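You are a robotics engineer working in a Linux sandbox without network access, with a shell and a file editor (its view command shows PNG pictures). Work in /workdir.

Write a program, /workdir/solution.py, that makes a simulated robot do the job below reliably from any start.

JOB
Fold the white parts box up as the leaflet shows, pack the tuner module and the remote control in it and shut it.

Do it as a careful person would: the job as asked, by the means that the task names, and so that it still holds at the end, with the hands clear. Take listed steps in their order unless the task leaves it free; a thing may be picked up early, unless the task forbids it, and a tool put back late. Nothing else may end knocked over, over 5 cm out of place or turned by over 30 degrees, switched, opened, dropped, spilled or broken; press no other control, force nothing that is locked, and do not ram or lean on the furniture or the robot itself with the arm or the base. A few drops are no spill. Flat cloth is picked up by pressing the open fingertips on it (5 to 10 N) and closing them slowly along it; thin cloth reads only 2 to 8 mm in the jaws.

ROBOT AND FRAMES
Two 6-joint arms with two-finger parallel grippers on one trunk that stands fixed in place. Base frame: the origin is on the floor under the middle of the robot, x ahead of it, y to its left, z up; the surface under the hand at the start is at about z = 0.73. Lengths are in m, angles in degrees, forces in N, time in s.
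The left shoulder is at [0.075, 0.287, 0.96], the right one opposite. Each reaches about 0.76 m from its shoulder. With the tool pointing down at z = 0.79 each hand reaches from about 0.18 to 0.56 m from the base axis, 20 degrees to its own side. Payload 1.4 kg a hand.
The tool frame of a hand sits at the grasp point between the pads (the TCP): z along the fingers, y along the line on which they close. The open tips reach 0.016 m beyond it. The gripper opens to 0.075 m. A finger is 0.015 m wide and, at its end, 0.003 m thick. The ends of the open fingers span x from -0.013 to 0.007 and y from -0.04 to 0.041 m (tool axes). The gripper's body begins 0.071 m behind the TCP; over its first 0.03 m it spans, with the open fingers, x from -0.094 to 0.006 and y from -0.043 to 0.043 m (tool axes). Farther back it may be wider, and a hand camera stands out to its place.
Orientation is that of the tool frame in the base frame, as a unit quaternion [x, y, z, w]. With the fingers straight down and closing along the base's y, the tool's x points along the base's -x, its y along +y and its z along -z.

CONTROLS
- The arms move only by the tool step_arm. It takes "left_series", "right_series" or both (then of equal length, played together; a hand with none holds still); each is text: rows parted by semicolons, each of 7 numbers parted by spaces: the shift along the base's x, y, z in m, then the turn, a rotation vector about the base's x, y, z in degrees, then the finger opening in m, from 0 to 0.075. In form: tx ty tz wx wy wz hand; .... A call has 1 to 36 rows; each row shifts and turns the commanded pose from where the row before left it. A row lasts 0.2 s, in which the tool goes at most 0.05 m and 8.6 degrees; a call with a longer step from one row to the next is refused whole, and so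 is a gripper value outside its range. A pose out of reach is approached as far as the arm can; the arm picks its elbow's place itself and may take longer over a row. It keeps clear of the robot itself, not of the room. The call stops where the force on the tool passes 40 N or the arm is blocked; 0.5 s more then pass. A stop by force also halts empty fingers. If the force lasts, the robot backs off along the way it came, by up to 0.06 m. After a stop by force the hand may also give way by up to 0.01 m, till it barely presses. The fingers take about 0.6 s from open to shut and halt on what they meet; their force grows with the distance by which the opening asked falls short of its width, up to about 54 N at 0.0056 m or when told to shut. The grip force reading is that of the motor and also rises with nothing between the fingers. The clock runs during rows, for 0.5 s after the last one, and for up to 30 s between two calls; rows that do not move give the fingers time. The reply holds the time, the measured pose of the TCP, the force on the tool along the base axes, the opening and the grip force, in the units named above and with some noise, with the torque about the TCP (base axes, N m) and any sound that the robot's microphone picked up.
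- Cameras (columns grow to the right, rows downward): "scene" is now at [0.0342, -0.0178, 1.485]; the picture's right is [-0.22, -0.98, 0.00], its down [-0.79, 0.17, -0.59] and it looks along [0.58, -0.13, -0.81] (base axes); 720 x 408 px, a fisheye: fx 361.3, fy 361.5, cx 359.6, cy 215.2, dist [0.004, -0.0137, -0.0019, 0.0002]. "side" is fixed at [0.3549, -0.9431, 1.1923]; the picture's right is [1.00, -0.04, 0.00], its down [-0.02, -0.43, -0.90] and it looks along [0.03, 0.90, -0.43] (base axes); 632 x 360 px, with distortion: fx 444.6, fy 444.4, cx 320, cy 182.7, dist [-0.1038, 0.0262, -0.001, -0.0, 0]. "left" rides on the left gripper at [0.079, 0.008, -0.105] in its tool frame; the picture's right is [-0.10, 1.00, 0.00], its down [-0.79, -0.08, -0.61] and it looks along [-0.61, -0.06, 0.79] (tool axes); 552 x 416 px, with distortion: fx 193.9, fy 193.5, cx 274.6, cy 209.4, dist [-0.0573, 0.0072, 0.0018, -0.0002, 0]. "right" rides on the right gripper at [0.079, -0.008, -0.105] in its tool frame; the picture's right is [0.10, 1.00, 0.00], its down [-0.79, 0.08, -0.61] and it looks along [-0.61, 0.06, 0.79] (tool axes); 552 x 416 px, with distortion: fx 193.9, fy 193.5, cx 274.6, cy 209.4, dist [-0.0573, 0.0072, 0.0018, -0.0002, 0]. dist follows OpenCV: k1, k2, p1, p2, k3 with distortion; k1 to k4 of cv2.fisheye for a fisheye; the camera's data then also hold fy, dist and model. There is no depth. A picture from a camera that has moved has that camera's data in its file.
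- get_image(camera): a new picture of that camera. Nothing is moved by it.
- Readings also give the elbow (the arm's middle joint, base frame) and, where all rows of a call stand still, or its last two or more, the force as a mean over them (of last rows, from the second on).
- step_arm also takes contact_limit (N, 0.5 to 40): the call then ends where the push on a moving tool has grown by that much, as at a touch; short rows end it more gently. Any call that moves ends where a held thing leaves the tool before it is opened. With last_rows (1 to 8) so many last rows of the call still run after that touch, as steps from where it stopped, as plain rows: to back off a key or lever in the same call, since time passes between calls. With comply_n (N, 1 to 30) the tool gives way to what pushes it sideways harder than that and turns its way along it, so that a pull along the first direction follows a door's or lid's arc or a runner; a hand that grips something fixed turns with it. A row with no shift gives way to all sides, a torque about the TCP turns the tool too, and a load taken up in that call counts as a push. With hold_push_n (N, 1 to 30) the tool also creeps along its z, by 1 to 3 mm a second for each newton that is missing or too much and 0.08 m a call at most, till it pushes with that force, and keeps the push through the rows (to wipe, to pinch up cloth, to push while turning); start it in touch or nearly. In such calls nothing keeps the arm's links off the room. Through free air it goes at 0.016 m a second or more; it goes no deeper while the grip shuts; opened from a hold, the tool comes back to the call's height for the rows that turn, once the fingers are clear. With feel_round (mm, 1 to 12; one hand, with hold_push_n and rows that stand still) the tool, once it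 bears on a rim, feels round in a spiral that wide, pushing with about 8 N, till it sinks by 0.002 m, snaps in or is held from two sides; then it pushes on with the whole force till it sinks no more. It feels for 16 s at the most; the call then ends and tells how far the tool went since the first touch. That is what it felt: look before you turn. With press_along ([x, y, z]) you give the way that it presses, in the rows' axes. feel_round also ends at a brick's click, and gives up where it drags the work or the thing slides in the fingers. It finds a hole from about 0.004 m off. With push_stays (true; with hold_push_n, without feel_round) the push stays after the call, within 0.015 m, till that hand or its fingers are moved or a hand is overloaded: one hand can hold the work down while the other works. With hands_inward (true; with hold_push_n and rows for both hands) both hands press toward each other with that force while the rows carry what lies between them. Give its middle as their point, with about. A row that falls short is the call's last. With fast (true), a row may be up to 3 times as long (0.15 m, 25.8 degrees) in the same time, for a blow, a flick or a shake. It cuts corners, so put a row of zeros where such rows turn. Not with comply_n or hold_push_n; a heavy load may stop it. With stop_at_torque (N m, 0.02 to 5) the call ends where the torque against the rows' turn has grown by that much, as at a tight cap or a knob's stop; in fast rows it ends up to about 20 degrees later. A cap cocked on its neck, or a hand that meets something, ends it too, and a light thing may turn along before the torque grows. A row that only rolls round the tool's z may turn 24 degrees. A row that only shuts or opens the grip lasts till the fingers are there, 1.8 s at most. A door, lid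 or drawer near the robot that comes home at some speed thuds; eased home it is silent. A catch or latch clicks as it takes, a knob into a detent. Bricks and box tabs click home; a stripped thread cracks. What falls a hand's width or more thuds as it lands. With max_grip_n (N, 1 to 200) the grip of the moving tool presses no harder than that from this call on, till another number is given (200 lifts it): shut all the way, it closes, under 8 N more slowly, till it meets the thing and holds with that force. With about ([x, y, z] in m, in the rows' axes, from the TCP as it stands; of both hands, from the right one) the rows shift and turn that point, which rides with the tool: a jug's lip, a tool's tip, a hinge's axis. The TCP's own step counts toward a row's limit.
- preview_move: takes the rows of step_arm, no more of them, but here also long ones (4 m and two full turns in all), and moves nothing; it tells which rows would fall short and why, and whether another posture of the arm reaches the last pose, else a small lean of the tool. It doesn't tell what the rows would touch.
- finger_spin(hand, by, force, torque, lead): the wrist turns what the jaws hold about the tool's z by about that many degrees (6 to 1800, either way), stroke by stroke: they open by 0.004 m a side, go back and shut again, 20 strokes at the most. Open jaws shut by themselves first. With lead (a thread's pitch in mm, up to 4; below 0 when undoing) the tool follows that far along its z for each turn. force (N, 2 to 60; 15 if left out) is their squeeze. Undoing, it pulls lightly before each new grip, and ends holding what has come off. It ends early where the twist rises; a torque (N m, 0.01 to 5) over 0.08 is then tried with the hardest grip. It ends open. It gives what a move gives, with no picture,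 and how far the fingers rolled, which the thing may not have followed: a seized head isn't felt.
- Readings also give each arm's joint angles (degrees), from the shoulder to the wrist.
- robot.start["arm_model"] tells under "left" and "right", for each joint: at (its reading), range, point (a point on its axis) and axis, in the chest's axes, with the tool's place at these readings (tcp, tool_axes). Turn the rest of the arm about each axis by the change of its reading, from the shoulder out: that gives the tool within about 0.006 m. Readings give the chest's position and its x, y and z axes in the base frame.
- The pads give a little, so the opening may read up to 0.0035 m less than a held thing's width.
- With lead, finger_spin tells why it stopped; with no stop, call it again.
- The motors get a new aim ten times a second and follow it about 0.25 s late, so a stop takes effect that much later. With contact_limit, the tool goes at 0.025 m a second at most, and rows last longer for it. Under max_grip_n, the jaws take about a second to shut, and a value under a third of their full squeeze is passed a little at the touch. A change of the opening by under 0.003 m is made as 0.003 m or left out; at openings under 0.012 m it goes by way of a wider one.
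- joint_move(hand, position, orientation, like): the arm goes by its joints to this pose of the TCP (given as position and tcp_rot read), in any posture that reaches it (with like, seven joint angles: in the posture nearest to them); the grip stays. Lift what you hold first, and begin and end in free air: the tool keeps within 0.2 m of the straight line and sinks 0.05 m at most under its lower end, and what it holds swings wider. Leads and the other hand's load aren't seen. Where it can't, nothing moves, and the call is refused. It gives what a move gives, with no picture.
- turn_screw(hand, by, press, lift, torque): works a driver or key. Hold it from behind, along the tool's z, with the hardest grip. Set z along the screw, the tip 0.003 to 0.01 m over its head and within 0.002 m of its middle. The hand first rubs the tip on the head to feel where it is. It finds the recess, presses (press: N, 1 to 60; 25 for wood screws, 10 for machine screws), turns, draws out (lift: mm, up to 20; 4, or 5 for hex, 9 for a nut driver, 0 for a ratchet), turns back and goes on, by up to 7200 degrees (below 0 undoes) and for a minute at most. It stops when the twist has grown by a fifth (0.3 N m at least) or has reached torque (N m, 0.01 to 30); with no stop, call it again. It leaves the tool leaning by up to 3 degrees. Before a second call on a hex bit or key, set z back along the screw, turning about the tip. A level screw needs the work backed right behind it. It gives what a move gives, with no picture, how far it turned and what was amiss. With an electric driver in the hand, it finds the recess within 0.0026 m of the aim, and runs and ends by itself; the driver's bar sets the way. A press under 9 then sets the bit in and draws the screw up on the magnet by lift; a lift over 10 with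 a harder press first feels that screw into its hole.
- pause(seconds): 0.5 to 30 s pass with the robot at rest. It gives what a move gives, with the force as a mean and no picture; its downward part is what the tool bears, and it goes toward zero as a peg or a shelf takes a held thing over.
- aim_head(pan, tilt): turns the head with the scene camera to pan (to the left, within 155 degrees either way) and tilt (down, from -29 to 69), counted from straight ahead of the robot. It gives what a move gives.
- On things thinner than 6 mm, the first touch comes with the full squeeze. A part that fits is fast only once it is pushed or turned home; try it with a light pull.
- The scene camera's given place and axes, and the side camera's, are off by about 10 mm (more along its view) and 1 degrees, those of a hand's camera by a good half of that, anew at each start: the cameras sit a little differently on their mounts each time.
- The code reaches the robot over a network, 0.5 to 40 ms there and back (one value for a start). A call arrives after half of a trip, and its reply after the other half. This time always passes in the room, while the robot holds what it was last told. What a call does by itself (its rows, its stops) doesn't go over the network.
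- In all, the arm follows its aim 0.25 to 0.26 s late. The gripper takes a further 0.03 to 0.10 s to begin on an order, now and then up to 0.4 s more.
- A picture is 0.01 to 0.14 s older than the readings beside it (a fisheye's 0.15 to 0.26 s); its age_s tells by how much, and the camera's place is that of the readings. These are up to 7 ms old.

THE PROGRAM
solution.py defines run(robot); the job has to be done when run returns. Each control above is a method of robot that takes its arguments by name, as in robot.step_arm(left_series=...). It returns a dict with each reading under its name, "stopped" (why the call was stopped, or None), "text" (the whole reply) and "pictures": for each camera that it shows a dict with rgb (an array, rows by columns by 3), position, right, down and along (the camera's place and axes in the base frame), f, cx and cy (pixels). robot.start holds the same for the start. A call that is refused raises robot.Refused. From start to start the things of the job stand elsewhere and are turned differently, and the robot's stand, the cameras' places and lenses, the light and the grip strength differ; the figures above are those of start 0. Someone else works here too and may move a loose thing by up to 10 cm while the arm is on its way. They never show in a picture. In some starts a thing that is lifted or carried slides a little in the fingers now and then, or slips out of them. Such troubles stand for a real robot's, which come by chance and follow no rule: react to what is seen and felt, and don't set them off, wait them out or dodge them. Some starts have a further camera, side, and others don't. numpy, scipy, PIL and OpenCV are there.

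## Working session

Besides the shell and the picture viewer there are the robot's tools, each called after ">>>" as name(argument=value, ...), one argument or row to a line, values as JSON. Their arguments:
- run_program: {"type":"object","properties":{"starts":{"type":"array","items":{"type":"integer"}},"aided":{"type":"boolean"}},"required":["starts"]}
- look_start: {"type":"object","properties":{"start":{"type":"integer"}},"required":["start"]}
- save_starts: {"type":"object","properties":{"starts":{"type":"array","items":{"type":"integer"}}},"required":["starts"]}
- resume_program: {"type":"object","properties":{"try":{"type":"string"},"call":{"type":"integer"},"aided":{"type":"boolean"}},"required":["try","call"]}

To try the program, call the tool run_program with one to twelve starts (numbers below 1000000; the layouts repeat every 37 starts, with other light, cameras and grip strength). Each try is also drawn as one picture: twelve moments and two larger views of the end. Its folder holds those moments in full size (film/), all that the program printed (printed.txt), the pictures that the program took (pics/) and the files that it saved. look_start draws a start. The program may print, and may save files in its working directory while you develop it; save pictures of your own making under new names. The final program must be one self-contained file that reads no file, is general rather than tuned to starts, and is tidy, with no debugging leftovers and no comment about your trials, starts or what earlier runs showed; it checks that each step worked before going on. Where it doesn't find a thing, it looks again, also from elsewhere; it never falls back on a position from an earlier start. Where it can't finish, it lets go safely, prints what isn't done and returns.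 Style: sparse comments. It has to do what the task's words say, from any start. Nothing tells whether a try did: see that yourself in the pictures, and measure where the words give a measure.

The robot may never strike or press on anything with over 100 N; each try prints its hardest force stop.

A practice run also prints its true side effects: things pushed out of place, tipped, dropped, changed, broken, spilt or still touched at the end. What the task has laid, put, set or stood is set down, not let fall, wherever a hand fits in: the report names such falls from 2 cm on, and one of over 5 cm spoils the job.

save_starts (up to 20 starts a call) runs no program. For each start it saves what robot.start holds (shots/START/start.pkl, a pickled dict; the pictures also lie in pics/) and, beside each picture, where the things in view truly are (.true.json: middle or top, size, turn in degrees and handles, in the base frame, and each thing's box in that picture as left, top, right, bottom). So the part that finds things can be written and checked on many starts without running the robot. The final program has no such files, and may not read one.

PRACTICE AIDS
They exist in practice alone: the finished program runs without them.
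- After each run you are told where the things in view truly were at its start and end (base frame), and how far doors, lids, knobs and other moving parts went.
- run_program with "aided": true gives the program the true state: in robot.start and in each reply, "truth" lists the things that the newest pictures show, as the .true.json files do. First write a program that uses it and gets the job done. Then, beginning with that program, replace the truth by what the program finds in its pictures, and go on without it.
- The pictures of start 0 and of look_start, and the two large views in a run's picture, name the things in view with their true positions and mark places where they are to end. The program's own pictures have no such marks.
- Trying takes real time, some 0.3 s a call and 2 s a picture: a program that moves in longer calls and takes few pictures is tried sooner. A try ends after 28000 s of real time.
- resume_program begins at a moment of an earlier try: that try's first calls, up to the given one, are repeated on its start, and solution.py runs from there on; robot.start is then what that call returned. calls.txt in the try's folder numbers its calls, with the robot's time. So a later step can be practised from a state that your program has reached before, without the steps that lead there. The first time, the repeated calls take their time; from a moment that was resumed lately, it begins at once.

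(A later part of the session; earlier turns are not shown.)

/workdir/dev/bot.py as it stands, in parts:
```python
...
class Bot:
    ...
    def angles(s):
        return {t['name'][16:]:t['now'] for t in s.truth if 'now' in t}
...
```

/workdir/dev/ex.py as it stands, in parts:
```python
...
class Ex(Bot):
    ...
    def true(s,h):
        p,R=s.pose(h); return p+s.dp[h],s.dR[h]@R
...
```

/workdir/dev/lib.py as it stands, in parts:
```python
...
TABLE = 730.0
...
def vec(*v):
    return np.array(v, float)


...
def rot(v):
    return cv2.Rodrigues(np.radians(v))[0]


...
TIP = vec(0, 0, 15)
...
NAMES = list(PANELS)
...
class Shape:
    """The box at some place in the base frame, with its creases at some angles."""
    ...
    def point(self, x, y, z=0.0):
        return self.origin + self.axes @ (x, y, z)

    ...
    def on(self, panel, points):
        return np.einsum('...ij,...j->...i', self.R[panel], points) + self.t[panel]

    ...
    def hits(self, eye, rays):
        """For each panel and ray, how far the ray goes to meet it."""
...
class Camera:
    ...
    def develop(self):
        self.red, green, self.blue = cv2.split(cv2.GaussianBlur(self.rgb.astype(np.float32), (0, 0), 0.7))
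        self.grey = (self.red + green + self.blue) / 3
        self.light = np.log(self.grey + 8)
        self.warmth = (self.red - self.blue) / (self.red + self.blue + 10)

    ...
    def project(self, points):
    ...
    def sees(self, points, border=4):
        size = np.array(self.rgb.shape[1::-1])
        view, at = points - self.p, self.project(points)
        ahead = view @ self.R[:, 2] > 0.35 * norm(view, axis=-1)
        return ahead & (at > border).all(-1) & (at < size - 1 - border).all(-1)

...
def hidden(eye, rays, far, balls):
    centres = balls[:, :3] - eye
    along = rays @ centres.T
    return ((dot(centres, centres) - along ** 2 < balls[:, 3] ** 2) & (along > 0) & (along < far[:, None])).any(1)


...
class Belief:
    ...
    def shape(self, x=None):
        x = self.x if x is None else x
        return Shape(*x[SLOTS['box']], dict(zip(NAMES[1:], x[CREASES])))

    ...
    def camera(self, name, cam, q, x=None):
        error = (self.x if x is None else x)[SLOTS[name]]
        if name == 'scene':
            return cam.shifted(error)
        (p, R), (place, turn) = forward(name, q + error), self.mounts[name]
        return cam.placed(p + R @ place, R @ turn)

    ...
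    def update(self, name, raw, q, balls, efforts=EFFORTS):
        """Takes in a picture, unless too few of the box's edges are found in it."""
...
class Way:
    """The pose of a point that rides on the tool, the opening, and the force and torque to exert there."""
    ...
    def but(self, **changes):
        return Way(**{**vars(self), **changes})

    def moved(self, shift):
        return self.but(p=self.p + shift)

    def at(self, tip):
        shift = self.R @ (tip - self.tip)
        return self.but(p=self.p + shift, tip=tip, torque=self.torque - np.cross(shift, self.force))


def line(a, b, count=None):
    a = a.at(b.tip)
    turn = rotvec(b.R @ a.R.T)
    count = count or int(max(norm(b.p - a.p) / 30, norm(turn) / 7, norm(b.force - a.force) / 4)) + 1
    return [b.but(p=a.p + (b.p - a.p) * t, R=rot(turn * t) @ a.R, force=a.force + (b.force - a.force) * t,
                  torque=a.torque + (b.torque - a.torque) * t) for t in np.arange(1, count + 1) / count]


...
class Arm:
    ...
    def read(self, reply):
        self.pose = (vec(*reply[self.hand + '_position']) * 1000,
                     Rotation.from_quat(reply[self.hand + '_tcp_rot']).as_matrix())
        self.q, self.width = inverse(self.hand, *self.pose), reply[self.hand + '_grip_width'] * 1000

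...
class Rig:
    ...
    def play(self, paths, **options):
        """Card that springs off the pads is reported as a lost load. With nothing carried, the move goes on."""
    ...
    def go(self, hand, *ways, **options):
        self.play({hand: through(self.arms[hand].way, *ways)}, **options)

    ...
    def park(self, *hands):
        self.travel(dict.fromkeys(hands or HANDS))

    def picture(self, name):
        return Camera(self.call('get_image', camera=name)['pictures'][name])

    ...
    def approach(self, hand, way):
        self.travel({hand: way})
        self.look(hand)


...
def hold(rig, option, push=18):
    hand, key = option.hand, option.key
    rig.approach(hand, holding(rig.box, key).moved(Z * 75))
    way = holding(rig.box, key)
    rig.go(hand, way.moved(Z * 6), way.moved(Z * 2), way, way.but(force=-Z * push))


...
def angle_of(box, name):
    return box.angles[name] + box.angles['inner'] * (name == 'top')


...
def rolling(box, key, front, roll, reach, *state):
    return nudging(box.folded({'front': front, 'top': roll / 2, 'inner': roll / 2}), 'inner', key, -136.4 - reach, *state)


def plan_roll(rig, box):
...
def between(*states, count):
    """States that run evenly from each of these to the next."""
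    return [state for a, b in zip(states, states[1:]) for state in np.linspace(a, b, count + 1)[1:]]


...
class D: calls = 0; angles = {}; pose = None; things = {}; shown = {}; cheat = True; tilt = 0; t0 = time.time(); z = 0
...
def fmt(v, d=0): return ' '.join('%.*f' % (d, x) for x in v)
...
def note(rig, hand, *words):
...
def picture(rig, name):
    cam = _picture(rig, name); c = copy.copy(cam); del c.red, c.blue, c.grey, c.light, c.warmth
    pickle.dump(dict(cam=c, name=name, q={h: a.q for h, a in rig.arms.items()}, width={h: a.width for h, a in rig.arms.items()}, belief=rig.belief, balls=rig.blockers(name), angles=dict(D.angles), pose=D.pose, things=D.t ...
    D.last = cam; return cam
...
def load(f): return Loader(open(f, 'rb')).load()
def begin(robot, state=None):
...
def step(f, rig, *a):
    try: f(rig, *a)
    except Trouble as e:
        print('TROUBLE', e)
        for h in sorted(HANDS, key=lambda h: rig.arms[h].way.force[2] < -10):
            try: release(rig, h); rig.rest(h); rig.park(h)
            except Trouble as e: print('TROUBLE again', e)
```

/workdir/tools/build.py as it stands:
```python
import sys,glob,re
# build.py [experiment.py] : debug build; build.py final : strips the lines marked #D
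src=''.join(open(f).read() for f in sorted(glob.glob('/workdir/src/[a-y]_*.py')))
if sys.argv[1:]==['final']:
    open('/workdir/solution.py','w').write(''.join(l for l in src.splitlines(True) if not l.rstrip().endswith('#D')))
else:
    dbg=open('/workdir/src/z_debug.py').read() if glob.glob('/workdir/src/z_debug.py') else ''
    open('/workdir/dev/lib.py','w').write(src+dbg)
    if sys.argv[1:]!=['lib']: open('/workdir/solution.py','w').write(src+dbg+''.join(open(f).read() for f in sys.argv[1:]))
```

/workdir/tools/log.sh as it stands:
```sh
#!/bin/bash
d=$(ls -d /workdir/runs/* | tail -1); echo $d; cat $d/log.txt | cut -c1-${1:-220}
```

```bash
cd /workdir; cat > exp/e.py <<'E'
def tabs():
    s = Shape(0, 0, 0, D.angles); P = s.on(NAMES.index('inner'), vec(50, -195.7, 3)) - Z * TABLE
    return 'tab %.1f %.1f' % (P[1], P[2])

def roll2(rig):
    margin, worker, holder = plan_roll(rig, rig.box)
    hand, key = worker.hand, worker.key
    def way(*state):
        return rolling(rig.box, key, *state)
    def entry():
        box = rig.box
        spot = way(box.angles['front'], angle_of(box, 'top'), 56, 40).moved(box.way(0, -14, -12))
        return spot.moved(Z * max(TABLE + 6 - spot.p[2], 0))
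    rig.park(hand)
    hold(rig, holder)
    rig.approach(hand, entry().moved(rig.box.way(0, -15, 60)))
    rig.go(hand, entry().moved(rig.box.way(0, -8, 10)), entry())
    front, roll = rig.box.angles['front'], angle_of(rig.box, 'top')
    states = [(front, roll, 52, 40, 0, 0, 0), (max(front, 15), roll + 15, 48, 40, 0, 2, 0),
              (max(front, 45), roll + 22, 47, 35, 0, 2, 0), (max(front, 70), roll + 24, 46, 28, 35, 2, 0),
              (88, roll + 26, 46, 22, 70, 2.3, 0), (88, max(75, roll + 30), 44, 20, 72, 4, -1),
              (89, max(100, roll + 35), 44, 18, 66, 4.5, 0), (90, 122, 45, 12, 51, 4.5, 2), (90, 141, 44, 7, 38, 3, 3),
              (90, 153, 42, 3, 29, 1.5, 3), (90, 166, 38, 0, 18, 0, 2), (90, 180, 32, 0, 8, 0, 1)]
    rig.go(hand, entry().moved(rig.box.way(0, 14)))
    for a, b in zip(states, states[1:]):
        rig.play({hand: [way(*state) for state in between(a, b, count=5)]})
        note(rig, hand, fmt(b), tabs())
    w = way(90, 180, 32, 0, 10).at(TIP).but(opening=0)
    rig.play({hand: [w] * 6}, max_grip_n=20)
    note(rig, hand, 'squeezed', tabs())
    def turned(v): return w.but(R=rot(rig.box.way(*v)) @ w.R)
    for a in (10, -10, 10, 0):
        rig.go(hand, turned((0, a, 0))); note(rig, hand, 'twist', a, tabs())
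    for a in (7, -7, 7, 0):
        rig.go(hand, turned((a, 0, 0))); note(rig, hand, 'rock', a, tabs())
    rig.play({hand: [w] * 6}, max_grip_n=200)
    note(rig, hand, 'hard', tabs())
    rig.go(hand, w.but(force=-Z * 10)); note(rig, hand, 'down', tabs())
    rig.go(hand, w)
    last = w.but(opening=30)
    rig.play({hand: [last] * 3 + line(last, last.moved(Z * 70), 4)}, max_grip_n=200)
    note(rig, hand, 'open', tabs())

def run(robot):
    rig = begin(robot, ('039_start7', 203))
    step(roll2, rig)
E
python3 tools/build.py exp/e.py
```

```text
(no output)
```

>>> resume_program(
  try="039_start7",
  call=203,
  aided=true,
)

```text
start 7: the program ran to its end; ended at 503 s after 37 calls; force stops 0; side effects: parts box is still touched; picture: runs/043_start7/film.png
truly, at the start (base frame, m): white parts box middle [0.389, 0.016, 0.731], turned 176.0 degrees; tuner module middle [0.52, 0.301, 0.738], turned 4.0 degrees; white parts box inside top [0.389, 0.014, 0.733], turned 176.0 degrees; remote control middle [0.381, -0.438, 0.738], turned 114.0 degrees; white parts box right front ear middle [0.271, 0.122, 0.731], turned to -0.0 degrees (shut 90.0, open 0.0); white parts box front wall middle [0.396, 0.116, 0.731], turned to -0.0 degrees (shut 90.0, open 0.0); white parts box right side middle [0.263, 0.025, 0.731], turned to -0.0 degrees (shut 90.0, open 0.0); white parts box wall top middle [0.398, 0.149, 0.731], turned to -0.0 degrees (shut 90.0, open 0.0); white parts box inner wall middle [0.401, 0.181, 0.731], turned to -0.0 degrees (shut 90.0, open 0.0); white parts box right lid wing middle [0.261, -0.175, 0.731], turned to 0.0 degrees (shut 90.0, open 0.0); white parts box right back ear middle [0.257, -0.072, 0.731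], turned to 0.0 degrees (shut 90.0, open 0.0); white parts box lid middle [0.375, -0.18, 0.731], turned to -0.0 degrees (shut 90.0, open 0.0); white parts box back wall middle [0.381, -0.085, 0.731], turned to -0.0 degrees (shut 90.0, open 0.0); white parts box lid flap middle [0.368, -0.27, 0.731], turned to -0.0 degrees (shut 90.0, open 0.0); white parts box left front ear middle [0.521, 0.104, 0.731], turned to -0.0 degrees (shut 90.0, open 0.0); white parts box left side middle [0.514, 0.007, 0.731], turned to 0.0 degrees (shut 90.0, open 0.0)
truly, at the end (base frame, m): white parts box middle [0.389, 0.014, 0.731], turned 177.0 degrees; tuner module middle [0.52, 0.301, 0.738], turned 4.0 degrees; white parts box inside top [0.389, 0.012, 0.733], turned 177.0 degrees; remote control middle [0.381, -0.438, 0.738], turned 114.0 degrees; white parts box wall top middle [0.392, 0.082, 0.791], turned to 69.4 degrees (shut 90.0, open 0.0); white parts box back wall middle [0.384, -0.087, 0.731], turned to 0.1 degrees (shut 90.0, open 0.0); white parts box left back ear middle [0.453, -0.06, 0.761], turned to 86.3 degrees (shut 90.0, open 0.0); white parts box right back ear middle [0.317, -0.053, 0.761], turned to 86.0 degrees (shut 90.0, open 0.0); white parts box inner wall middle [0.392, 0.078, 0.763], turned to 109.2 degrees (shut 90.0, open 0.0); white parts box front wall middle [0.393, 0.085, 0.761], turned to 89.9 degrees (shut 90.0, open 0.0); white parts box left front ear middle [0.46, 0.078, 0.761], turned to 89.6 degrees (shut 90.0, open 0.0); white parts box left side middle [0.486, 0.009, 0.761], turned to 88.4 degrees (shut 90.0, open 0.0); white parts box right side middle [0.292, 0.019, 0.761], turned to 88.4 degrees (shut 90.0, open 0.0); white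 parts box right front ear middle [0.325, 0.085, 0.761], turned to 89.6 degrees (shut 90.0, open 0.0); white parts box lid middle [0.379, -0.182, 0.732], turned to -0.1 degrees (shut 90.0, open 0.0); white parts box left lid wing middle [0.492, -0.192, 0.732], turned to 0.1 degrees (shut 90.0, open 0.0)
truly, parts that move: white parts box right front ear turns from 90 (shut) to 0 (open) degrees: -0 at the start, -0 to 91.1 on the way, 89.6 at the end; white parts box front wall turns from 90 (shut) to 0 (open) degrees: -0 at the start, -0 to 90.4 on the way, 89.9 at the end; white parts box right side turns from 90 (shut) to 0 (open) degrees: -0 at the start, -0 to 90 on the way, 88.4 at the end; white parts box wall top turns from 90 (shut) to 0 (open) degrees: -0 at the start, -0 to 97.1 on the way, 69.4 at the end; white parts box inner wall turns from 90 (shut) to 0 (open) degrees: -0 at the start, -0 to 109.5 on the way, 109.2 at the end; white parts box right lid wing turns from 90 (shut) to 0 (open) degrees: 0 at the start, 0 to 0.1 on the way, 0.1 at the end; white parts box right back ear turns from 90 (shut) to 0 (open) degrees: 0 at the start, 0 to 86.1 on the way, 86 at the end; white parts box lid turns from 90 (shut) to 0 (open) degrees: -0 at the start, -0.1 to -0 on the way, -0.1 at the end
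```

```bash
cd /workdir; tools/log.sh 240 | sed 's/np.float64//g'
```

```text
/workdir/runs/043_start7
213 15 27 48 40 0 2 0 tab -175.6 58.9 | l tip -18 -173 51 err 2 -3 1 F 0 3 -0 g 0.0 | front 11 top 19 inner 14
214 45 34 47 35 0 2 0 tab -126.0 105.2 | l tip -19 -126 96 err 1 0 2 F -0 3 -1 g 0.0 | front 42 top 22 inner 16
215 70 36 46 28 35 2 0 tab -72.7 121.0 | l tip -18 -78 111 err 2 3 3 F 0 2 -2 g 35.1 | RFear 88 front 73 Rside 86 top 18 inner 13
216 88 38 46 22 70 2 0 tab -35.0 114.7 | l tip -18 -43 107 err 2 3 2 F 0 2 -3 g 69.9 | RFear 90 front 90 LFear 90
217 88 75 44 20 72 4 -1 tab -10.9 85.9 | l tip -19 -23 83 err 1 5 4 F -1 1 -6 g 70.1 | top 47 inner 20
218 89 100 44 18 66 4 0 tab -11.8 54.1 | l tip -18 -24 58 err 2 -1 -1 F -0 -0 -6 g 67.3 | front 84 top 80
219 90 122 45 12 51 4 2 tab -14.4 36.1 | l tip -18 -26 44 err 2 1 4 F -0 0 -7 g 51.3 | front 86 Rside 90 top 89 inner 27 Lside 90
   220 >> ['stopped in row 5 (left hand): the held thing left the tool; the commanded pose is now the measured one'] ['1 0 0', '-1 0 2']
222 90 141 44 7 38 3 3 tab -24.7 16.8 | l tip -18 -33 32 err 2 3 3 F -0 1 -6 g 37.1 | front 88 top 96 inner 40
   223 >> ['stopped in row 5 (left hand): the held thing left the tool; the commanded pose is now the measured one'] ['-1 -1 1', '-0 -1 -0']
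225 90 153 42 3 29 2 3 tab -35.9 7.8 | l tip -18 -40 28 err 2 4 4 F -0 1 -4 g 27.8 | inner 52
226 90 166 38 0 18 0 2 tab -46.9 2.8 | l tip -18 -49 27 err 2 5 3 F -0 1 -2 g 19.9 | inner 65
227 90 180 32 0 8 0 1 tab -49.5 2.7 | l tip -18 -56 28 err 2 7 1 F -0 -1 -0 g 18.1 | top 90 inner 74
228 squeezed tab -49.6 2.7 | l tip -18 -64 27 err 2 6 -0 F -0 -2 1 g 18.3 |
229 twist 10 tab -49.8 2.7 | l tip -19 -61 29 err 1 8 1 F -1 -1 -1 g 18.2 |
230 twist -10 tab -50.7 2.8 | l tip -17 -65 29 err 3 5 1 F -1 -1 0 g 17.7 | top 86 inner 79
231 twist 10 tab -51.1 2.8 | l tip -18 -62 30 err 2 8 2 F -1 -1 -2 g 17.3 |
232 twist 0 tab -52.3 2.8 | l tip -18 -65 29 err 2 5 1 F -0 -1 1 g 16.5 | top 82 inner 84
233 rock 7 tab -57.3 2.7 | l tip -18 -66 30 err 2 4 3 F -1 -1 0 g 13.3 | top 75 inner 96
234 rock -7 tab -57.3 2.8 | l tip -16 -64 31 err 4 5 3 F -1 -2 -1 g 14.6 | front 90 top 72 inner 99
235 rock 7 tab -64.1 2.7 | l tip -19 -67 31 err 1 3 4 F -1 0 -0 g 10.7 | top 70 inner 108
236 rock 0 tab -64.2 2.7 | l tip -17 -66 31 err 3 4 3 F -0 -1 -1 g 9.7 |
237 hard tab -66.7 2.6 | l tip -17 -66 31 err 3 4 3 F -0 -1 -1 g 8.5 |
238 down tab -66.7 2.5 | l tip -18 -68 29 err 2 1 1 F -1 -1 -11 g 8.5 |
240 open tab -65.2 2.7 | l tip -19 -72 95 err 1 -2 -2 F -1 -1 5 g 30.6 |
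```

```bash
cd /workdir; cat tools/rect.py | head -40; ls runs/039_start7/*.pkl | head -50; ls runs/032_start7/*.pkl | head -30
```

```text
import sys; sys.path.insert(0,'/workdir/dev')
from bot import *
import cv2
def rect(c,cen,yaw,res=0.0004,z=0.733,xr=(-0.18,0.18),yr=(-0.22,0.34)):
    Y,X=np.meshgrid(np.arange(*yr,res),np.arange(*xr,res))
    P=np.stack([X,Y,0*X],-1)@Rz(yaw).T+[cen[0],cen[1],z]
    uv=c.proj(P).astype(np.float32)
    return cv2.remap(np.ascontiguousarray(c.rgb[:,:,::-1]),uv[...,0],uv[...,1],cv2.INTER_CUBIC)
def grid(im,res=0.0004,xr=(-0.18,0.18),yr=(-0.22,0.34)):
    for y in (-0.1364,-0.1295,-0.0715,0.0715,0.1297,0.2626):
        u=int(round((y-yr[0])/res)); cv2.line(im,(u,0),(u,2000),(0,0,255),1)
    for x in (-0.0965,0.0965):
        v=int(round((x-xr[0])/res)); cv2.line(im,(0,v),(3000,v),(0,0,255),1)
    return im
if __name__=='__main__':
    outs=[]
    for n in ('14_left','08_left'):
        d=pickle.load(open(f'runs/004_start3/p_{n}.pkl','rb')); c=Cam(d['pic'])
        outs.append(grid(rect(c,[0.401,0.124],177)))
    cv2.imwrite('view/a.png',np.vstack(outs))
runs/039_start7/p_033_right.pkl
runs/039_start7/p_037_left.pkl
runs/039_start7/p_041_right.pkl
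runs/039_start7/p_046_right.pkl
runs/039_start7/p_051_left.pkl
runs/039_start7/p_054_left.pkl
runs/039_start7/p_060_left.pkl
runs/039_start7/p_063_left.pkl
runs/039_start7/p_069_left.pkl
runs/039_start7/p_072_left.pkl
runs/039_start7/p_078_left.pkl
runs/039_start7/p_081_left.pkl
runs/039_start7/p_087_left.pkl
runs/039_start7/p_091_right.pkl
runs/039_start7/p_095_left.pkl
runs/039_start7/p_100_left.pkl
runs/039_start7/p_105_right.pkl
runs/039_start7/p_109_left.pkl
runs/039_start7/p_116_left.pkl
runs/039_start7/p_123_left.pkl
runs/039_start7/p_128_right.pkl
runs/039_start7/p_132_left.pkl
runs/039_start7/p_139_left.pkl
runs/039_start7/p_145_left.pkl
runs/039_start7/p_149_right.pkl
runs/039_start7/p_156_right.pkl
runs/039_start7/p_163_left.pkl
runs/039_start7/p_167_right.pkl
runs/039_start7/p_174_right.pkl
runs/039_start7/p_181_left.pkl
runs/039_start7/p_184_left.pkl
runs/039_start7/p_192_left.pkl
runs/039_start7/p_195_left.pkl
runs/039_start7/p_202_left.pkl
runs/039_start7/p_204_scene.pkl
runs/039_start7/p_207_right.pkl
runs/039_start7/p_211_left.pkl
runs/039_start7/p_228_scene.pkl
runs/032_start7/p_002_scene.pkl
runs/032_start7/p_005_right.pkl
runs/032_start7/p_008_right.pkl
runs/032_start7/p_014_right.pkl
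runs/032_start7/p_017_right.pkl
runs/032_start7/p_023_right.pkl
runs/032_start7/p_026_right.pkl
runs/032_start7/p_032_right.pkl
runs/032_start7/p_035_right.pkl
runs/032_start7/p_042_right.pkl
runs/032_start7/p_045_right.pkl
runs/032_start7/p_051_right.pkl
runs/032_start7/p_054_right.pkl
runs/032_start7/p_061_right.pkl
runs/032_start7/p_064_right.pkl
runs/032_start7/p_067_right.pkl
runs/032_start7/p_073_right.pkl
runs/032_start7/p_076_right.pkl
runs/032_start7/p_082_right.pkl
runs/032_start7/p_085_right.pkl
runs/032_start7/p_092_right.pkl
runs/032_start7/p_095_right.pkl
runs/032_start7/p_102_right.pkl
runs/032_start7/p_105_right.pkl
runs/032_start7/p_112_right.pkl
runs/032_start7/p_115_right.pkl
runs/032_start7/p_122_right.pkl
runs/032_start7/p_125_right.pkl
runs/032_start7/p_131_right.pkl
runs/032_start7/p_134_right.pkl
```

```bash
cd /workdir; cat > /tmp/r.py <<'E'
import sys; sys.path.insert(0,'/workdir/dev')
from lib import *
def cam_of(f):
    d=load(f); c=d['cam']; c.develop(); B=d['belief']; n=d['name']
    q=d['q'].get(n); B.update(n,c,q,d['balls'])
    return B.camera(n,c,q),B.shape(),d
outs=[]
for f in sys.argv[1:]:
    c,s,d=cam_of(f); res=0.2
    Yg,Xg=np.meshgrid(np.arange(-100,-30,res),np.arange(-110,110,res),indexing='ij')
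    P=s.origin+np.stack([Xg,Yg,0*Xg+3],-1)@s.axes.T
    uv=c.project(P).astype(np.float32)
    im=cv2.remap(np.ascontiguousarray(c.rgb[:,:,::-1]),uv[...,0],uv[...,1],cv2.INTER_CUBIC)
    for y in (-71.5,-66.2,-63.2): 
        v=int(round((y+100)/res)); cv2.line(im,(0,v),(60,v),(0,0,255),1); cv2.line(im,(520,v),(580,v),(0,0,255),1)
    outs.append(im)
cv2.imwrite('/workdir/view/a.png',np.vstack(outs))
E
python3 /tmp/r.py runs/039_start7/p_033_right.pkl runs/039_start7/p_211_left.pkl runs/039_start7/p_207_right.pkl
```

```text
(no output)
```

View /workdir/view/a.png

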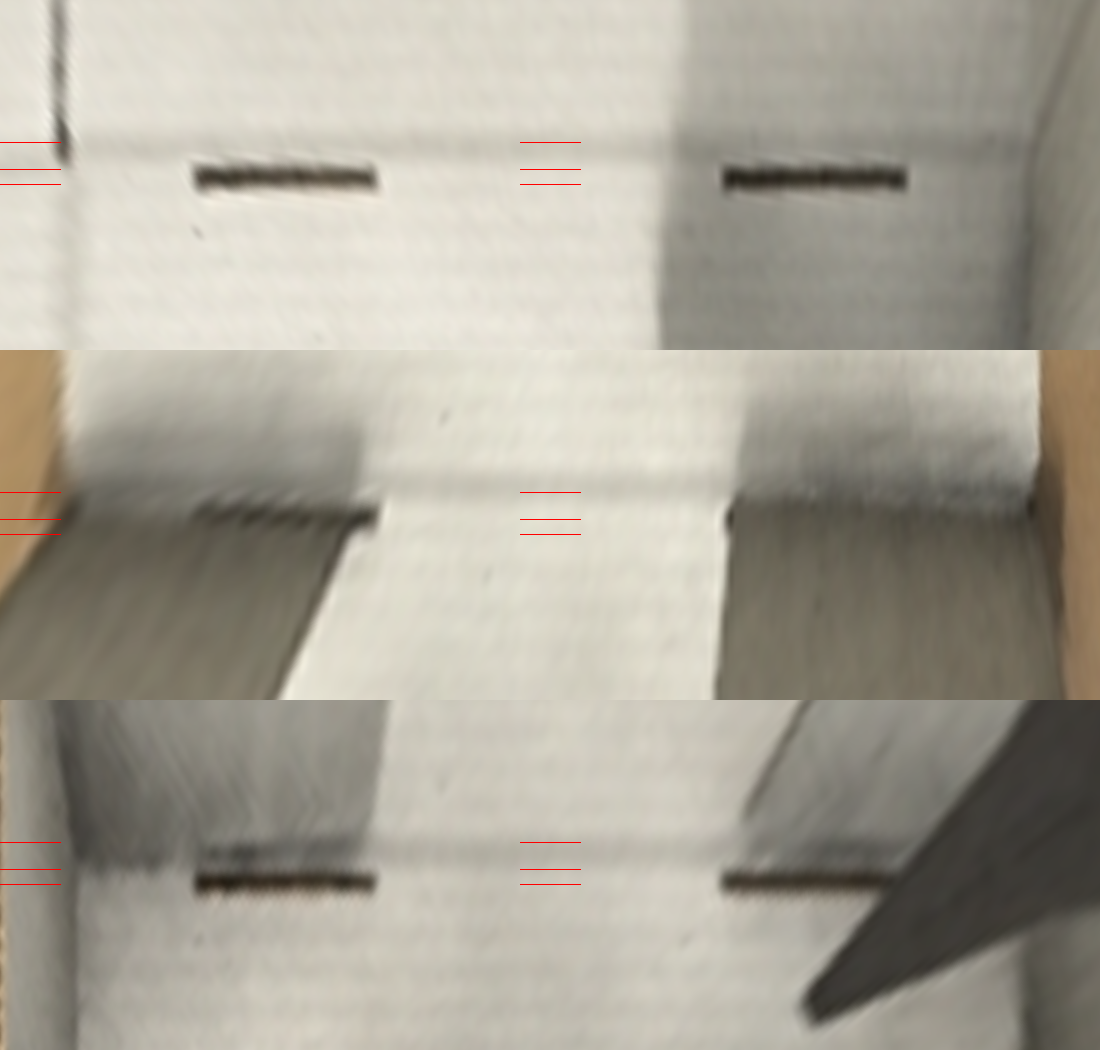

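```bash
cd /workdir; python3 - <<'E'
s=open('exp/e.py').read()
a=s.index("    w = way(90, 180, 32, 0, 10)"); b=s.index("def run(robot)")
s=s[:a]+'''    w = way(90, 180, 40, 0, 10).at(TIP).but(opening=0)
    rig.play({hand: [w] * 6}, max_grip_n=20)
    note(rig, hand, 'squeezed', tabs())
    def turned(v): return w.but(R=rot(rig.box.way(*v)) @ w.R)
    for a in (9, -7, 7, -6, 6, -6, 5, -5, 0):
        rig.go(hand, turned((a, 0, 0))); note(rig, hand, 'rock', a, tabs())
    rig.play({hand: [w] * 6}, max_grip_n=200)
    note(rig, hand, 'hard', tabs())
    for a in (-6, 6, -6, 0):
        rig.go(hand, turned((a, 0, 0))); note(rig, hand, 'rock', a, tabs())
    last = w.but(opening=30)
    rig.play({hand: [last] * 3 + line(last, last.moved(Z * 70), 4)}, max_grip_n=200)
    note(rig, hand, 'open', tabs())
    rig.picture('scene')
    top = Way(rig.box.point(-20, -67, 62), w.R, TIP, 0)
    rig.go(hand, top.moved(Z * 10), top.moved(Z * 10), top.moved(Z * 10), top)
    for f in (8, 16, 26):
        rig.go(hand, top.but(force=-Z * f)); note(rig, hand, 'top', f, tabs())
    rig.go(hand, top, top.moved(Z * 30)); note(rig, hand, 'off', tabs())

'''+s[b:]
s=s.replace("(90, 153, 42, 3, 29, 1.5, 3), (90, 166, 38, 0, 18, 0, 2), (90, 180, 32, 0, 8, 0, 1)]","(90, 153, 43, 3, 29, 1.5, 3), (90, 166, 41, 0, 18, 0, 2)]")
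open('exp/e.py','w').write(s)
E
python3 tools/build.py exp/e.py
```

```text
(no output)
```

>>> resume_program(
  try="039_start7",
  call=203,
  aided=true,
)

```text
start 7: the program ran to its end; ended at 509 s after 43 calls; force stops 0; side effects: parts box is still touched; picture: runs/044_start7/film.png
truly, at the start (base frame, m): white parts box middle [0.389, 0.016, 0.731], turned 176.0 degrees; tuner module middle [0.52, 0.301, 0.738], turned 4.0 degrees; white parts box inside top [0.389, 0.014, 0.733], turned 176.0 degrees; remote control middle [0.381, -0.438, 0.738], turned 114.0 degrees; white parts box right front ear middle [0.271, 0.122, 0.731], turned to -0.0 degrees (shut 90.0, open 0.0); white parts box front wall middle [0.396, 0.116, 0.731], turned to -0.0 degrees (shut 90.0, open 0.0); white parts box right side middle [0.263, 0.025, 0.731], turned to -0.0 degrees (shut 90.0, open 0.0); white parts box wall top middle [0.398, 0.149, 0.731], turned to -0.0 degrees (shut 90.0, open 0.0); white parts box inner wall middle [0.401, 0.181, 0.731], turned to -0.0 degrees (shut 90.0, open 0.0); white parts box right lid wing middle [0.261, -0.175, 0.731], turned to 0.0 degrees (shut 90.0, open 0.0); white parts box right back ear middle [0.257, -0.072, 0.731], turned to 0.0 degrees (shut 90.0, open 0.0); white parts box lid middle [0.375, -0.18, 0.731], turned to -0.0 degrees (shut 90.0, open 0.0); white parts box back wall middle [0.381, -0.085, 0.731], turned to -0.0 degrees (shut 90.0, open 0.0); white parts box lid flap middle [0.368, -0.27, 0.731], turned to -0.0 degrees (shut 90.0, open 0.0); white parts box left front ear middle [0.521, 0.104, 0.731], turned to -0.0 degrees (shut 90.0, open 0.0); white parts box left side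 middle [0.514, 0.007, 0.731], turned to 0.0 degrees (shut 90.0, open 0.0)
truly, at the end (base frame, m): white parts box middle [0.389, 0.014, 0.731], turned 177.0 degrees; tuner module middle [0.52, 0.301, 0.738], turned 4.0 degrees; white parts box inside top [0.389, 0.012, 0.733], turned 177.0 degrees; remote control middle [0.381, -0.438, 0.738], turned 114.0 degrees; white parts box inner wall middle [0.393, 0.091, 0.789], turned to 63.4 degrees (shut 90.0, open 0.0); white parts box back wall middle [0.384, -0.087, 0.731], turned to 0.1 degrees (shut 90.0, open 0.0); white parts box wall top middle [0.395, 0.12, 0.78], turned to 54.7 degrees (shut 90.0, open 0.0); white parts box left back ear middle [0.453, -0.06, 0.761], turned to 86.3 degrees (shut 90.0, open 0.0); white parts box right back ear middle [0.318, -0.053, 0.761], turned to 86.0 degrees (shut 90.0, open 0.0); white parts box front wall middle [0.394, 0.103, 0.754], turned to 51.2 degrees (shut 90.0, open 0.0); white parts box left front ear middle [0.46, 0.079, 0.761], turned to 87.7 degrees (shut 90.0, open 0.0); white parts box left side middle [0.486, 0.008, 0.761], turned to 88.8 degrees (shut 90.0, open 0.0); white parts box right side middle [0.292, 0.019, 0.761], turned to 89.0 degrees (shut 90.0, open 0.0); white parts box right front ear middle [0.325, 0.087, 0.761], turned to 86.5 degrees (shut 90.0, open 0.0); white parts box lid middle [0.379, -0.182, 0.732], turned to -0.1 degrees (shut 90.0, open 0.0); white parts box left lid wing middle [0.492, -0.192, 0.732], turned to 0.1 degrees (shut 90.0, open 0.0)
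truly, parts that move: white parts box right front ear turns from 90 (shut) to 0 (open) degrees: -0 at the start, -0 to 90.9 on the way, 86.5 at the end; white parts box front wall turns from 90 (shut) to 0 (open) degrees: -0 at the start, -0 to 90.4 on the way, 51.2 at the end; white parts box right side turns from 90 (shut) to 0 (open) degrees: -0 at the start, -0 to 90.6 on the way, 89 at the end; white parts box wall top turns from 90 (shut) to 0 (open) degrees: -0 at the start, -0 to 97.2 on the way, 54.7 at the end; white parts box inner wall turns from 90 (shut) to 0 (open) degrees: -0 at the start, -0 to 113.7 on the way, 63.4 at the end; white parts box right lid wing turns from 90 (shut) to 0 (open) degrees: 0 at the start, 0 to 0.1 on the way, 0.1 at the end; white parts box right back ear turns from 90 (shut) to 0 (open) degrees: 0 at the start, 0 to 86.1 on the way, 86 at the end; white parts box lid turns from 90 (shut) to 0 (open) degrees: -0 at the start, -0.1 to -0 on the way, -0.1 at the end
```

```bash
cd /workdir; tools/log.sh 240 | sed 's/np.float64//g' | tail -n +9
```

```text
   220 >> ['stopped in row 5 (left hand): the held thing left the tool; the commanded pose is now the measured one'] ['1 -0 0', '-1 1 2']
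222 90 141 44 7 38 3 3 tab -23.0 18.7 | l tip -18 -33 35 err 2 4 6 F -0 1 -7 g 36.7 | front 88 top 96 inner 37
223 90 153 43 3 29 2 3 tab -33.5 9.3 | l tip -18 -40 31 err 2 4 7 F -0 2 -4 g 28.1 | inner 49
224 90 166 41 0 18 0 2 tab -46.6 2.8 | l tip -18 -49 29 err 2 4 8 F -0 1 -3 g 19.4 | inner 64
225 squeezed tab -46.8 2.8 | l tip -19 -63 29 err 1 6 9 F -1 -1 -6 g 19.1 |
226 rock 9 tab -47.0 2.8 | l tip -19 -64 31 err 1 6 11 F -1 -0 -1 g 18.1 | inner 65
227 rock -7 tab -47.0 2.8 | l tip -17 -61 32 err 3 9 12 F -1 -2 -5 g 19.2 | front 90 top 90 inner 71
228 rock 7 tab -51.1 2.8 | l tip -19 -65 32 err 1 5 12 F -1 0 -4 g 15.9 | top 86 inner 80
229 rock -6 tab -51.2 2.7 | l tip -18 -62 33 err 2 8 13 F -1 -2 -6 g 16.6 | top 81 inner 84
230 rock 6 tab -55.1 2.8 | l tip -19 -66 33 err 1 4 14 F -1 0 -4 g 13.7 | top 78 inner 91
231 rock -6 tab -55.3 2.7 | l tip -18 -63 34 err 2 6 14 F -0 -1 -4 g 14.6 | top 75 inner 94
232 rock 5 tab -59.4 2.8 | l tip -19 -66 34 err 1 4 15 F -1 1 -4 g 11.7 | top 72 inner 101
233 rock -5 tab -59.5 2.7 | l tip -18 -64 33 err 2 6 13 F -0 -1 -5 g 12.5 | top 70 inner 103
234 rock 0 tab -65.4 2.7 | l tip -19 -67 33 err 1 2 14 F -1 0 -5 g 9.4 | inner 110
235 hard tab -66.6 2.7 | l tip -19 -67 33 err 1 2 13 F -0 -0 -8 g 8.5 |
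236 rock -6 tab -66.7 2.3 | l tip -18 -66 32 err 2 4 13 F -0 -1 -5 g 9.2 | top 73 inner 107
237 rock 6 tab -66.7 3.0 | l tip -20 -67 34 err 0 3 14 F -1 1 -3 g 9.4 | top 66 inner 114
238 rock -6 tab -66.7 2.2 | l tip -18 -66 32 err 2 4 13 F -0 -1 -6 g 9.4 | top 74 inner 106
239 rock 0 tab -66.7 2.7 | l tip -20 -67 33 err 0 3 14 F -1 0 -5 g 8.5 | top 69 inner 111
240 open tab -47.6 66.0 | l tip -18 -70 85 err 2 -1 -4 F -0 -1 6 g 30.4 | RFear 86 front 52 top 53 inner 62 LFear 87 Lside 87
243 top 8 tab -47.5 63.2 | l tip -20 -68 61 err 0 -1 -1 F 0 0 -9 g 0.0 | inner 63
244 top 16 tab -47.4 62.8 | l tip -20 -68 60 err -0 -1 -2 F 0 -0 -14 g 0.0 |
245 top 26 tab -47.1 61.0 | l tip -19 -66 57 err 1 1 -5 F -0 -0 -21 g 0.0 | inner 65 Lside 90
246 off tab -47.5 62.9 | l tip -20 -68 88 err 0 -1 -4 F -0 -0 5 g 0.0 | inner 63 Lside 89
```

```bash
cd /workdir; cat > /tmp/r2.py <<'E'
import sys,glob; sys.path.insert(0,'/workdir/dev')
from lib import *
res=[]
for f in glob.glob('/workdir/runs/03[29]_start*/p_*_[lr]*.pkl'):
    d=load(f); c=d['cam']; B=d['belief']; n=d['name']; cam=B.camera(n,c,d['q'][n]); s=B.shape()
    for x in (-53,53):
        p=s.point(x,-64.7,3); r=p-cam.p; far=norm(r)
        if cam.sees(p[None],20)[0] and s.hits(cam.p,(r/far)[None]).min()>far-6 and not hidden(cam.p,(r/far)[None],np.array([far]),d['balls'])[0]:
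            res.append((far,f,x,(r/far)@s.axes))
res.sort(key=lambda t:t[0])
outs=[]
seen=[]
for far,f,x,r in res:
    if any(norm(r-o)<0.25 for o in seen): continue
    seen.append(r)
    d=load(f); c=d['cam']; c.develop(); B=d['belief']; n=d['name']; q=d['q'][n]; B.update(n,c,q,d['balls']); cam=B.camera(n,c,q); s=B.shape()
    print(round(far),f,x,np.round(r*100))
    res_=0.1
    Yg,Xg=np.meshgrid(np.arange(-76,-56,res_),np.arange(x-25,x+25,res_),indexing='ij')
    P=s.origin+np.stack([Xg,Yg,0*Xg+3],-1)@s.axes.T
    uv=cam.project(P).astype(np.float32)
    im=cv2.remap(np.ascontiguousarray(c.rgb[:,:,::-1]),uv[...,0],uv[...,1],cv2.INTER_CUBIC)
    for y in (-71.5,-66.2,-63.2): 
        v=int(round((y+76)/res_)); cv2.line(im,(0,v),(40,v),(0,0,255),1)
    outs.append(im)
    if len(outs)==8: break
outs+= [outs[0]*0]*(len(outs)%2)
cv2.imwrite('/workdir/view/a.png',np.vstack([np.hstack(outs[i:i+2]) for i in range(0,len(outs),2)]))
E
python3 /tmp/r2.py
```

```text
157 /workdir/runs/039_start7/p_081_left.pkl -53 [ 47.  66. -58.]
172 /workdir/runs/032_start26/p_151_left.pkl 53 [-23.  63. -74.]
187 /workdir/runs/039_start7/p_087_left.pkl -53 [ 18.  56. -81.]
193 /workdir/runs/032_start26/p_104_left.pkl 53 [-15.  -1. -99.]
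196 /workdir/runs/032_start27/p_074_right.pkl 53 [-14. -63. -77.]
215 /workdir/runs/039_start7/p_139_left.pkl -53 [ 15.  -6. -99.]
215 /workdir/runs/032_start7/p_045_right.pkl 53 [-13. -90. -41.]
215 /workdir/runs/032_start27/p_161_right.pkl -53 [-31.  38. -87.]
```

View /workdir/view/a.png

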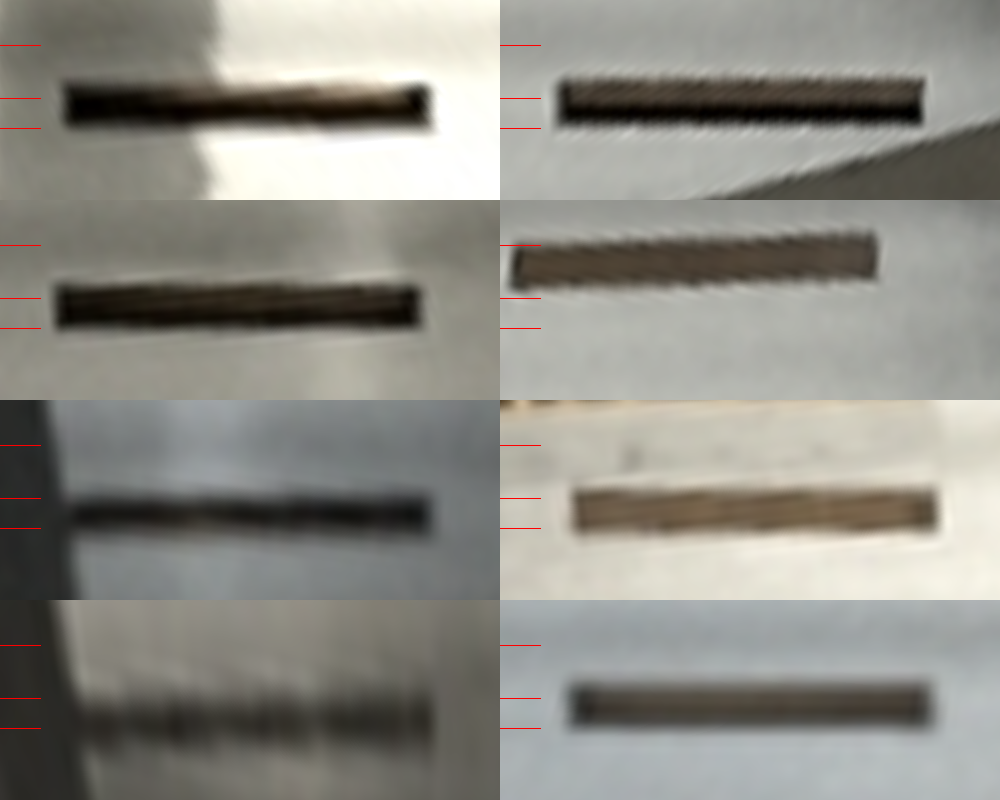

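```bash
cd /workdir; ls -t view | head -60 | tr '\n' ' '; python3 - <<'E'
import json,glob,numpy as np,collections
acc=collections.defaultdict(list)
for s in range(37):
    t=json.load(open(sorted(glob.glob(f'/workdir/shots/{s}/pics/*scene*.true.json'))[0]))
    t=t if isinstance(t,list) else t.get('things',t)
    T={x['name']:x for x in t}
    if 'white parts box' not in T: continue
    b=T['white parts box']
    c=np.array(b['centre'][:2])*1000
    far=[T[k] for k in ('white parts box lid flap','white parts box inner wall') if k in T]
    if len(far)<2: continue
    y=(np.array(far[0]['centre'][:2])-np.array(far[1]['centre'][:2])); y/=np.linalg.norm(y)
    for k in ('front wall','wall top','inner wall','back wall','lid','lid flap'):
        x=T.get('white parts box '+k)
        if x:
            acc[k,'c'].append((np.array(x['centre'][:2])*1000-c)@y); acc[k,'p'].append((np.array(x['pivot'][:2])*1000-c)@y)
            for h in x.get('handles',[]): acc[k,'h'].append((np.array(h[:2])*1000-c)@y)
for k,v in acc.items(): print(k,len(v),round(np.mean(v),2),round(np.std(v),2))
for x in t:
    if x['name'].startswith('white') : print({k:v for k,v in x.items() if k!='box'})
E
```

```text
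a.png m.png S.pkl b.png ('front wall', 'c') 15 -100.74 0.37
('front wall', 'p') 15 -71.47 0.28
('wall top', 'c') 15 -133.15 0.32
('wall top', 'p') 15 -129.53 0.36
('inner wall', 'c') 15 -165.13 0.37
('inner wall', 'p') 15 -136.45 0.3
('inner wall', 'h') 15 -185.76 0.35
('back wall', 'c') 15 100.81 0.41
('back wall', 'p') 15 71.68 0.32
('lid', 'c') 15 196.26 0.25
('lid', 'p') 15 129.7 0.41
('lid flap', 'c') 15 287.07 0.4
('lid flap', 'p') 15 262.65 0.29
('lid flap', 'h') 15 304.55 0.33
{'name': 'white parts box', 'centre': [0.32, 0.038, 0.731], 'size': [0.193, 0.143, 0.003], 'yaw': 26.0, 'tilt': 0, 'foot_top_z': [0.73, 0.733]}
{'name': 'white parts box inside', 'top': [0.319, 0.039, 0.733], 'size': [0.166, 0.106], 'yaw': 26.0}
{'name': 'white parts box front wall', 'centre': [0.364, -0.053, 0.731], 'moves': 'turns', 'axis': [-0.9, -0.43, 0.0], 'pivot': [0.351, -0.027, 0.731], 'now': -0.0, 'shut_open': [90.0, 0.0]}
{'name': 'white parts box wall top', 'centre': [0.378, -0.082, 0.731], 'moves': 'turns', 'axis': [-0.9, -0.43, 0.0], 'pivot': [0.376, -0.079, 0.731], 'now': -0.0, 'shut_open': [90.0, 0.0]}
{'name': 'white parts box inner wall', 'centre': [0.391, -0.111, 0.731], 'handles': [[0.4, -0.13, 0.731]], 'moves': 'turns', 'axis': [-0.9, -0.43, 0.0], 'pivot': [0.379, -0.085, 0.731], 'now': -0.0, 'shut_open': [90.0, 0.0]}
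{'name': 'white parts box left front ear', 'centre': [0.249, -0.105, 0.731], 'handles': [[0.269, -0.12, 0.731]], 'moves': 'turns', 'axis': [-0.9, -0.43, 0.0], 'pivot': [0.236, -0.079, 0.731], 'now': -0.0, 'shut_open': [90.0, 0.0]}
{'name': 'white parts box left side', 'centre': [0.207, -0.017, 0.731], 'moves': 'turns', 'axis': [-0.43, 0.9, 0.0], 'pivot': [0.233, -0.004, 0.731], 'now': 0.0, 'shut_open': [90.0, 0.0]}
{'name': 'white parts box right front ear', 'centre': [0.475, 0.004, 0.731], 'handles': [[0.481, -0.018, 0.731]], 'moves': 'turns', 'axis': [-0.9, -0.43, 0.0], 'pivot': [0.463, 0.031, 0.731], 'now': -0.0, 'shut_open': [90.0, 0.0]}
{'name': 'white parts box right lid wing', 'centre': [0.335, 0.267, 0.731], 'handles': [[0.347, 0.289, 0.731]], 'moves': 'turns', 'axis': [0.43, -0.9, 0.0], 'pivot': [0.317, 0.255, 0.731], 'now': 0.0, 'shut_open': [90.0, 0.0]}
{'name': 'white parts box right side', 'centre': [0.433, 0.092, 0.731], 'moves': 'turns', 'axis': [0.43, -0.9, 0.0], 'pivot': [0.407, 0.08, 0.731], 'now': -0.0, 'shut_open': [90.0, 0.0]}
{'name': 'white parts box lid', 'centre': [0.234, 0.214, 0.731], 'moves': 'turns', 'axis': [0.9, 0.43, 0.0], 'pivot': [0.263, 0.154, 0.731], 'now': -0.0, 'shut_open': [90.0, 0.0]}
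{'name': 'white parts box right back ear', 'centre': [0.39, 0.18, 0.731], 'handles': [[0.377, 0.199, 0.731]], 'moves': 'turns', 'axis': [0.9, 0.43, 0.0], 'pivot': [0.404, 0.154, 0.731], 'now': 0.0, 'shut_open': [90.0, 0.0]}
{'name': 'white parts box back wall', 'centre': [0.276, 0.128, 0.731], 'moves': 'turns', 'axis': [0.9, 0.43, 0.0], 'pivot': [0.289, 0.102, 0.731], 'now': -0.0, 'shut_open': [90.0, 0.0]}
{'name': 'white parts box left back ear', 'centre': [0.164, 0.071, 0.731], 'handles': [[0.165, 0.096, 0.731]], 'moves': 'turns', 'axis': [0.9, 0.43, 0.0], 'pivot': [0.176, 0.044, 0.731], 'now': 0.0, 'shut_open': [90.0, 0.0]}
```

```bash
cd /workdir; ls runs/00[345]*/pics | head -60 | tr '\n' ' '; ls pics | head; cat tools/crop.py
```

```text
runs/003_start3/pics: 000_left.json 000_left.png 000_right.json 000_right.png 000_scene.json 000_scene.png 000_side.json 000_side.png 003_right.json 003_right.png 006_right.json 006_right.png 008_right.json 008_right.png 010_right.json 010_right.png 012_right.json 012_right.png 016_scene.json 016_scene.png  runs/004_start3/pics: 000_left.json 000_left.png 000_right.json 000_right.png 000_scene.json 000_scene.png 000_side.json 000_side.png 003_left.json 003_left.png 006_left.json 006_left.png 008_left.json 008_left.png 010_left.json 010_left.png 012_left.json 012_left.png 014_left.json 014_left.png 016_left.json 016_left.png 019_left.json 019_left.png 021_left.json 021_left.png 023_left.json 023_left.png 026_left.json 026_left.png 029_left.json 029_left.png 031_left.json 031_left.png 033_left.json 033_left.png 035_side.json import sys,pickle,cv2,numpy as np; sys.path.insert(0,"/workdir/dev")
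# crop.py cols scale x0 y0 x1 y1 files
cols=int(sys.argv[1]); sc=float(sys.argv[2]); x0,y0,x1,y1=map(int,sys.argv[3:7]); ims=[]
for f in sys.argv[7:]:
    im=pickle.load(open(f,'rb'))['pic']['rgb'][y0:y1,x0:x1,::-1]; im=cv2.resize(im,None,fx=sc,fy=sc,interpolation=cv2.INTER_CUBIC if sc>1 else cv2.INTER_AREA).copy()
    cv2.putText(im,f.split('/')[-1][2:-4],(5,16),0,0.5,(0,0,255),1); ims.append(im)
h=max(i.shape[0] for i in ims); w=max(i.shape[1] for i in ims)
ims=[np.pad(i,((0,h-i.shape[0]),(0,w-i.shape[1]),(0,0))) for i in ims]
while len(ims)%cols: ims.append(ims[0]*0)
cv2.imwrite('/workdir/view/m.png',np.vstack([np.hstack(ims[i:i+cols]) for i in range(0,len(ims),cols)]))
```

```bash
cd /workdir; python3 - <<'E'
import cv2,glob,numpy as np
fs=sorted(glob.glob('runs/003_start3/pics/0[01][0-9]_right.png'))[1:]
ims=[cv2.resize(cv2.imread(f),None,fx=.6,fy=.6,interpolation=cv2.INTER_AREA) for f in fs]
ims+=[ims[0]*0]*(6-len(ims))
cv2.imwrite('view/a.png',np.vstack([np.hstack(ims[:3]),np.hstack(ims[3:6])])); print(fs)
E
```

```text
['runs/003_start3/pics/003_right.png', 'runs/003_start3/pics/006_right.png', 'runs/003_start3/pics/008_right.png', 'runs/003_start3/pics/010_right.png', 'runs/003_start3/pics/012_right.png']
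```

View /workdir/view/a.png

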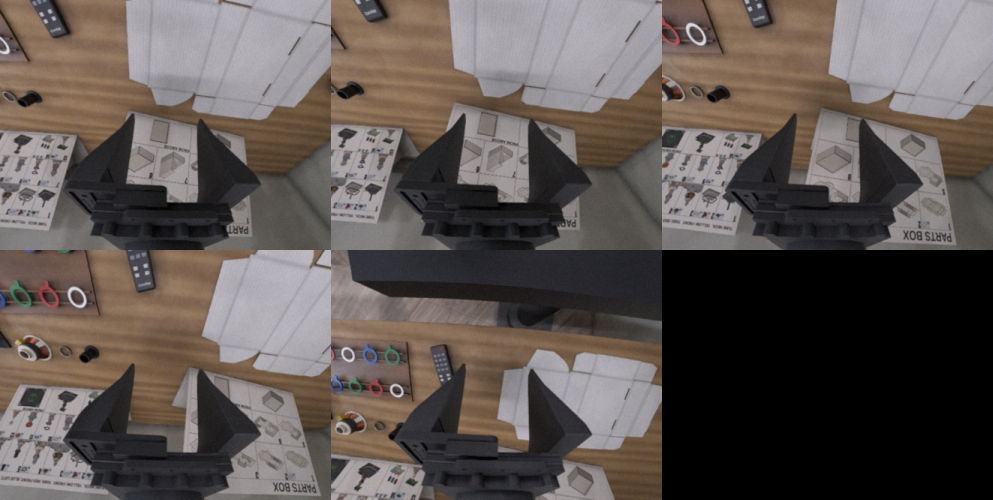

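```bash
cd /workdir; python3 - <<'E'
s=open('exp/e.py').read()
a=s.index("    w = way(90, 180, 40, 0, 10)"); b=s.index("    rig.picture('scene')\n    top =")
s=s[:a]+'''    w = way(90, 180, 48, 0, 10).at(TIP).but(opening=0)
    rig.play({hand: [w.moved(Z * 10)] * 5}, max_grip_n=6)
    note(rig, hand, 'light', tabs())
    rig.play({hand: line(w.moved(Z * 10), w.but(force=-Z * 10), 6) + [w] * 2})
    note(rig, hand, 'down', tabs())
    rig.play({hand: [w] * 3}, max_grip_n=25)
    note(rig, hand, 'squeezed', tabs())
    def turned(a): return w.but(R=rot(rig.box.way(a, 0, 0)) @ w.R)
    for a in (9, 7, 6, 5, 5):
        rig.go(hand, turned(a), turned(-a), w); note(rig, hand, 'rock', a, tabs())
    rig.play({hand: [w] * 4}, max_grip_n=200)
    note(rig, hand, 'hard', tabs())
    rig.go(hand, turned(-7)); note(rig, hand, 'rock', tabs())
    for f in (20, 10, 5):
        rig.play({hand: [turned(-7)] * 4}, max_grip_n=f); note(rig, hand, 'grip', f, tabs())
    last = w.but(opening=30)
    rig.play({hand: [last] * 3 + line(last, last.moved(Z * 70), 4)}, max_grip_n=200)
    note(rig, hand, 'open', tabs())
'''+s[b:]
open('exp/e.py','w').write(s)
E
python3 tools/build.py exp/e.py
```

```text
(no output)
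```

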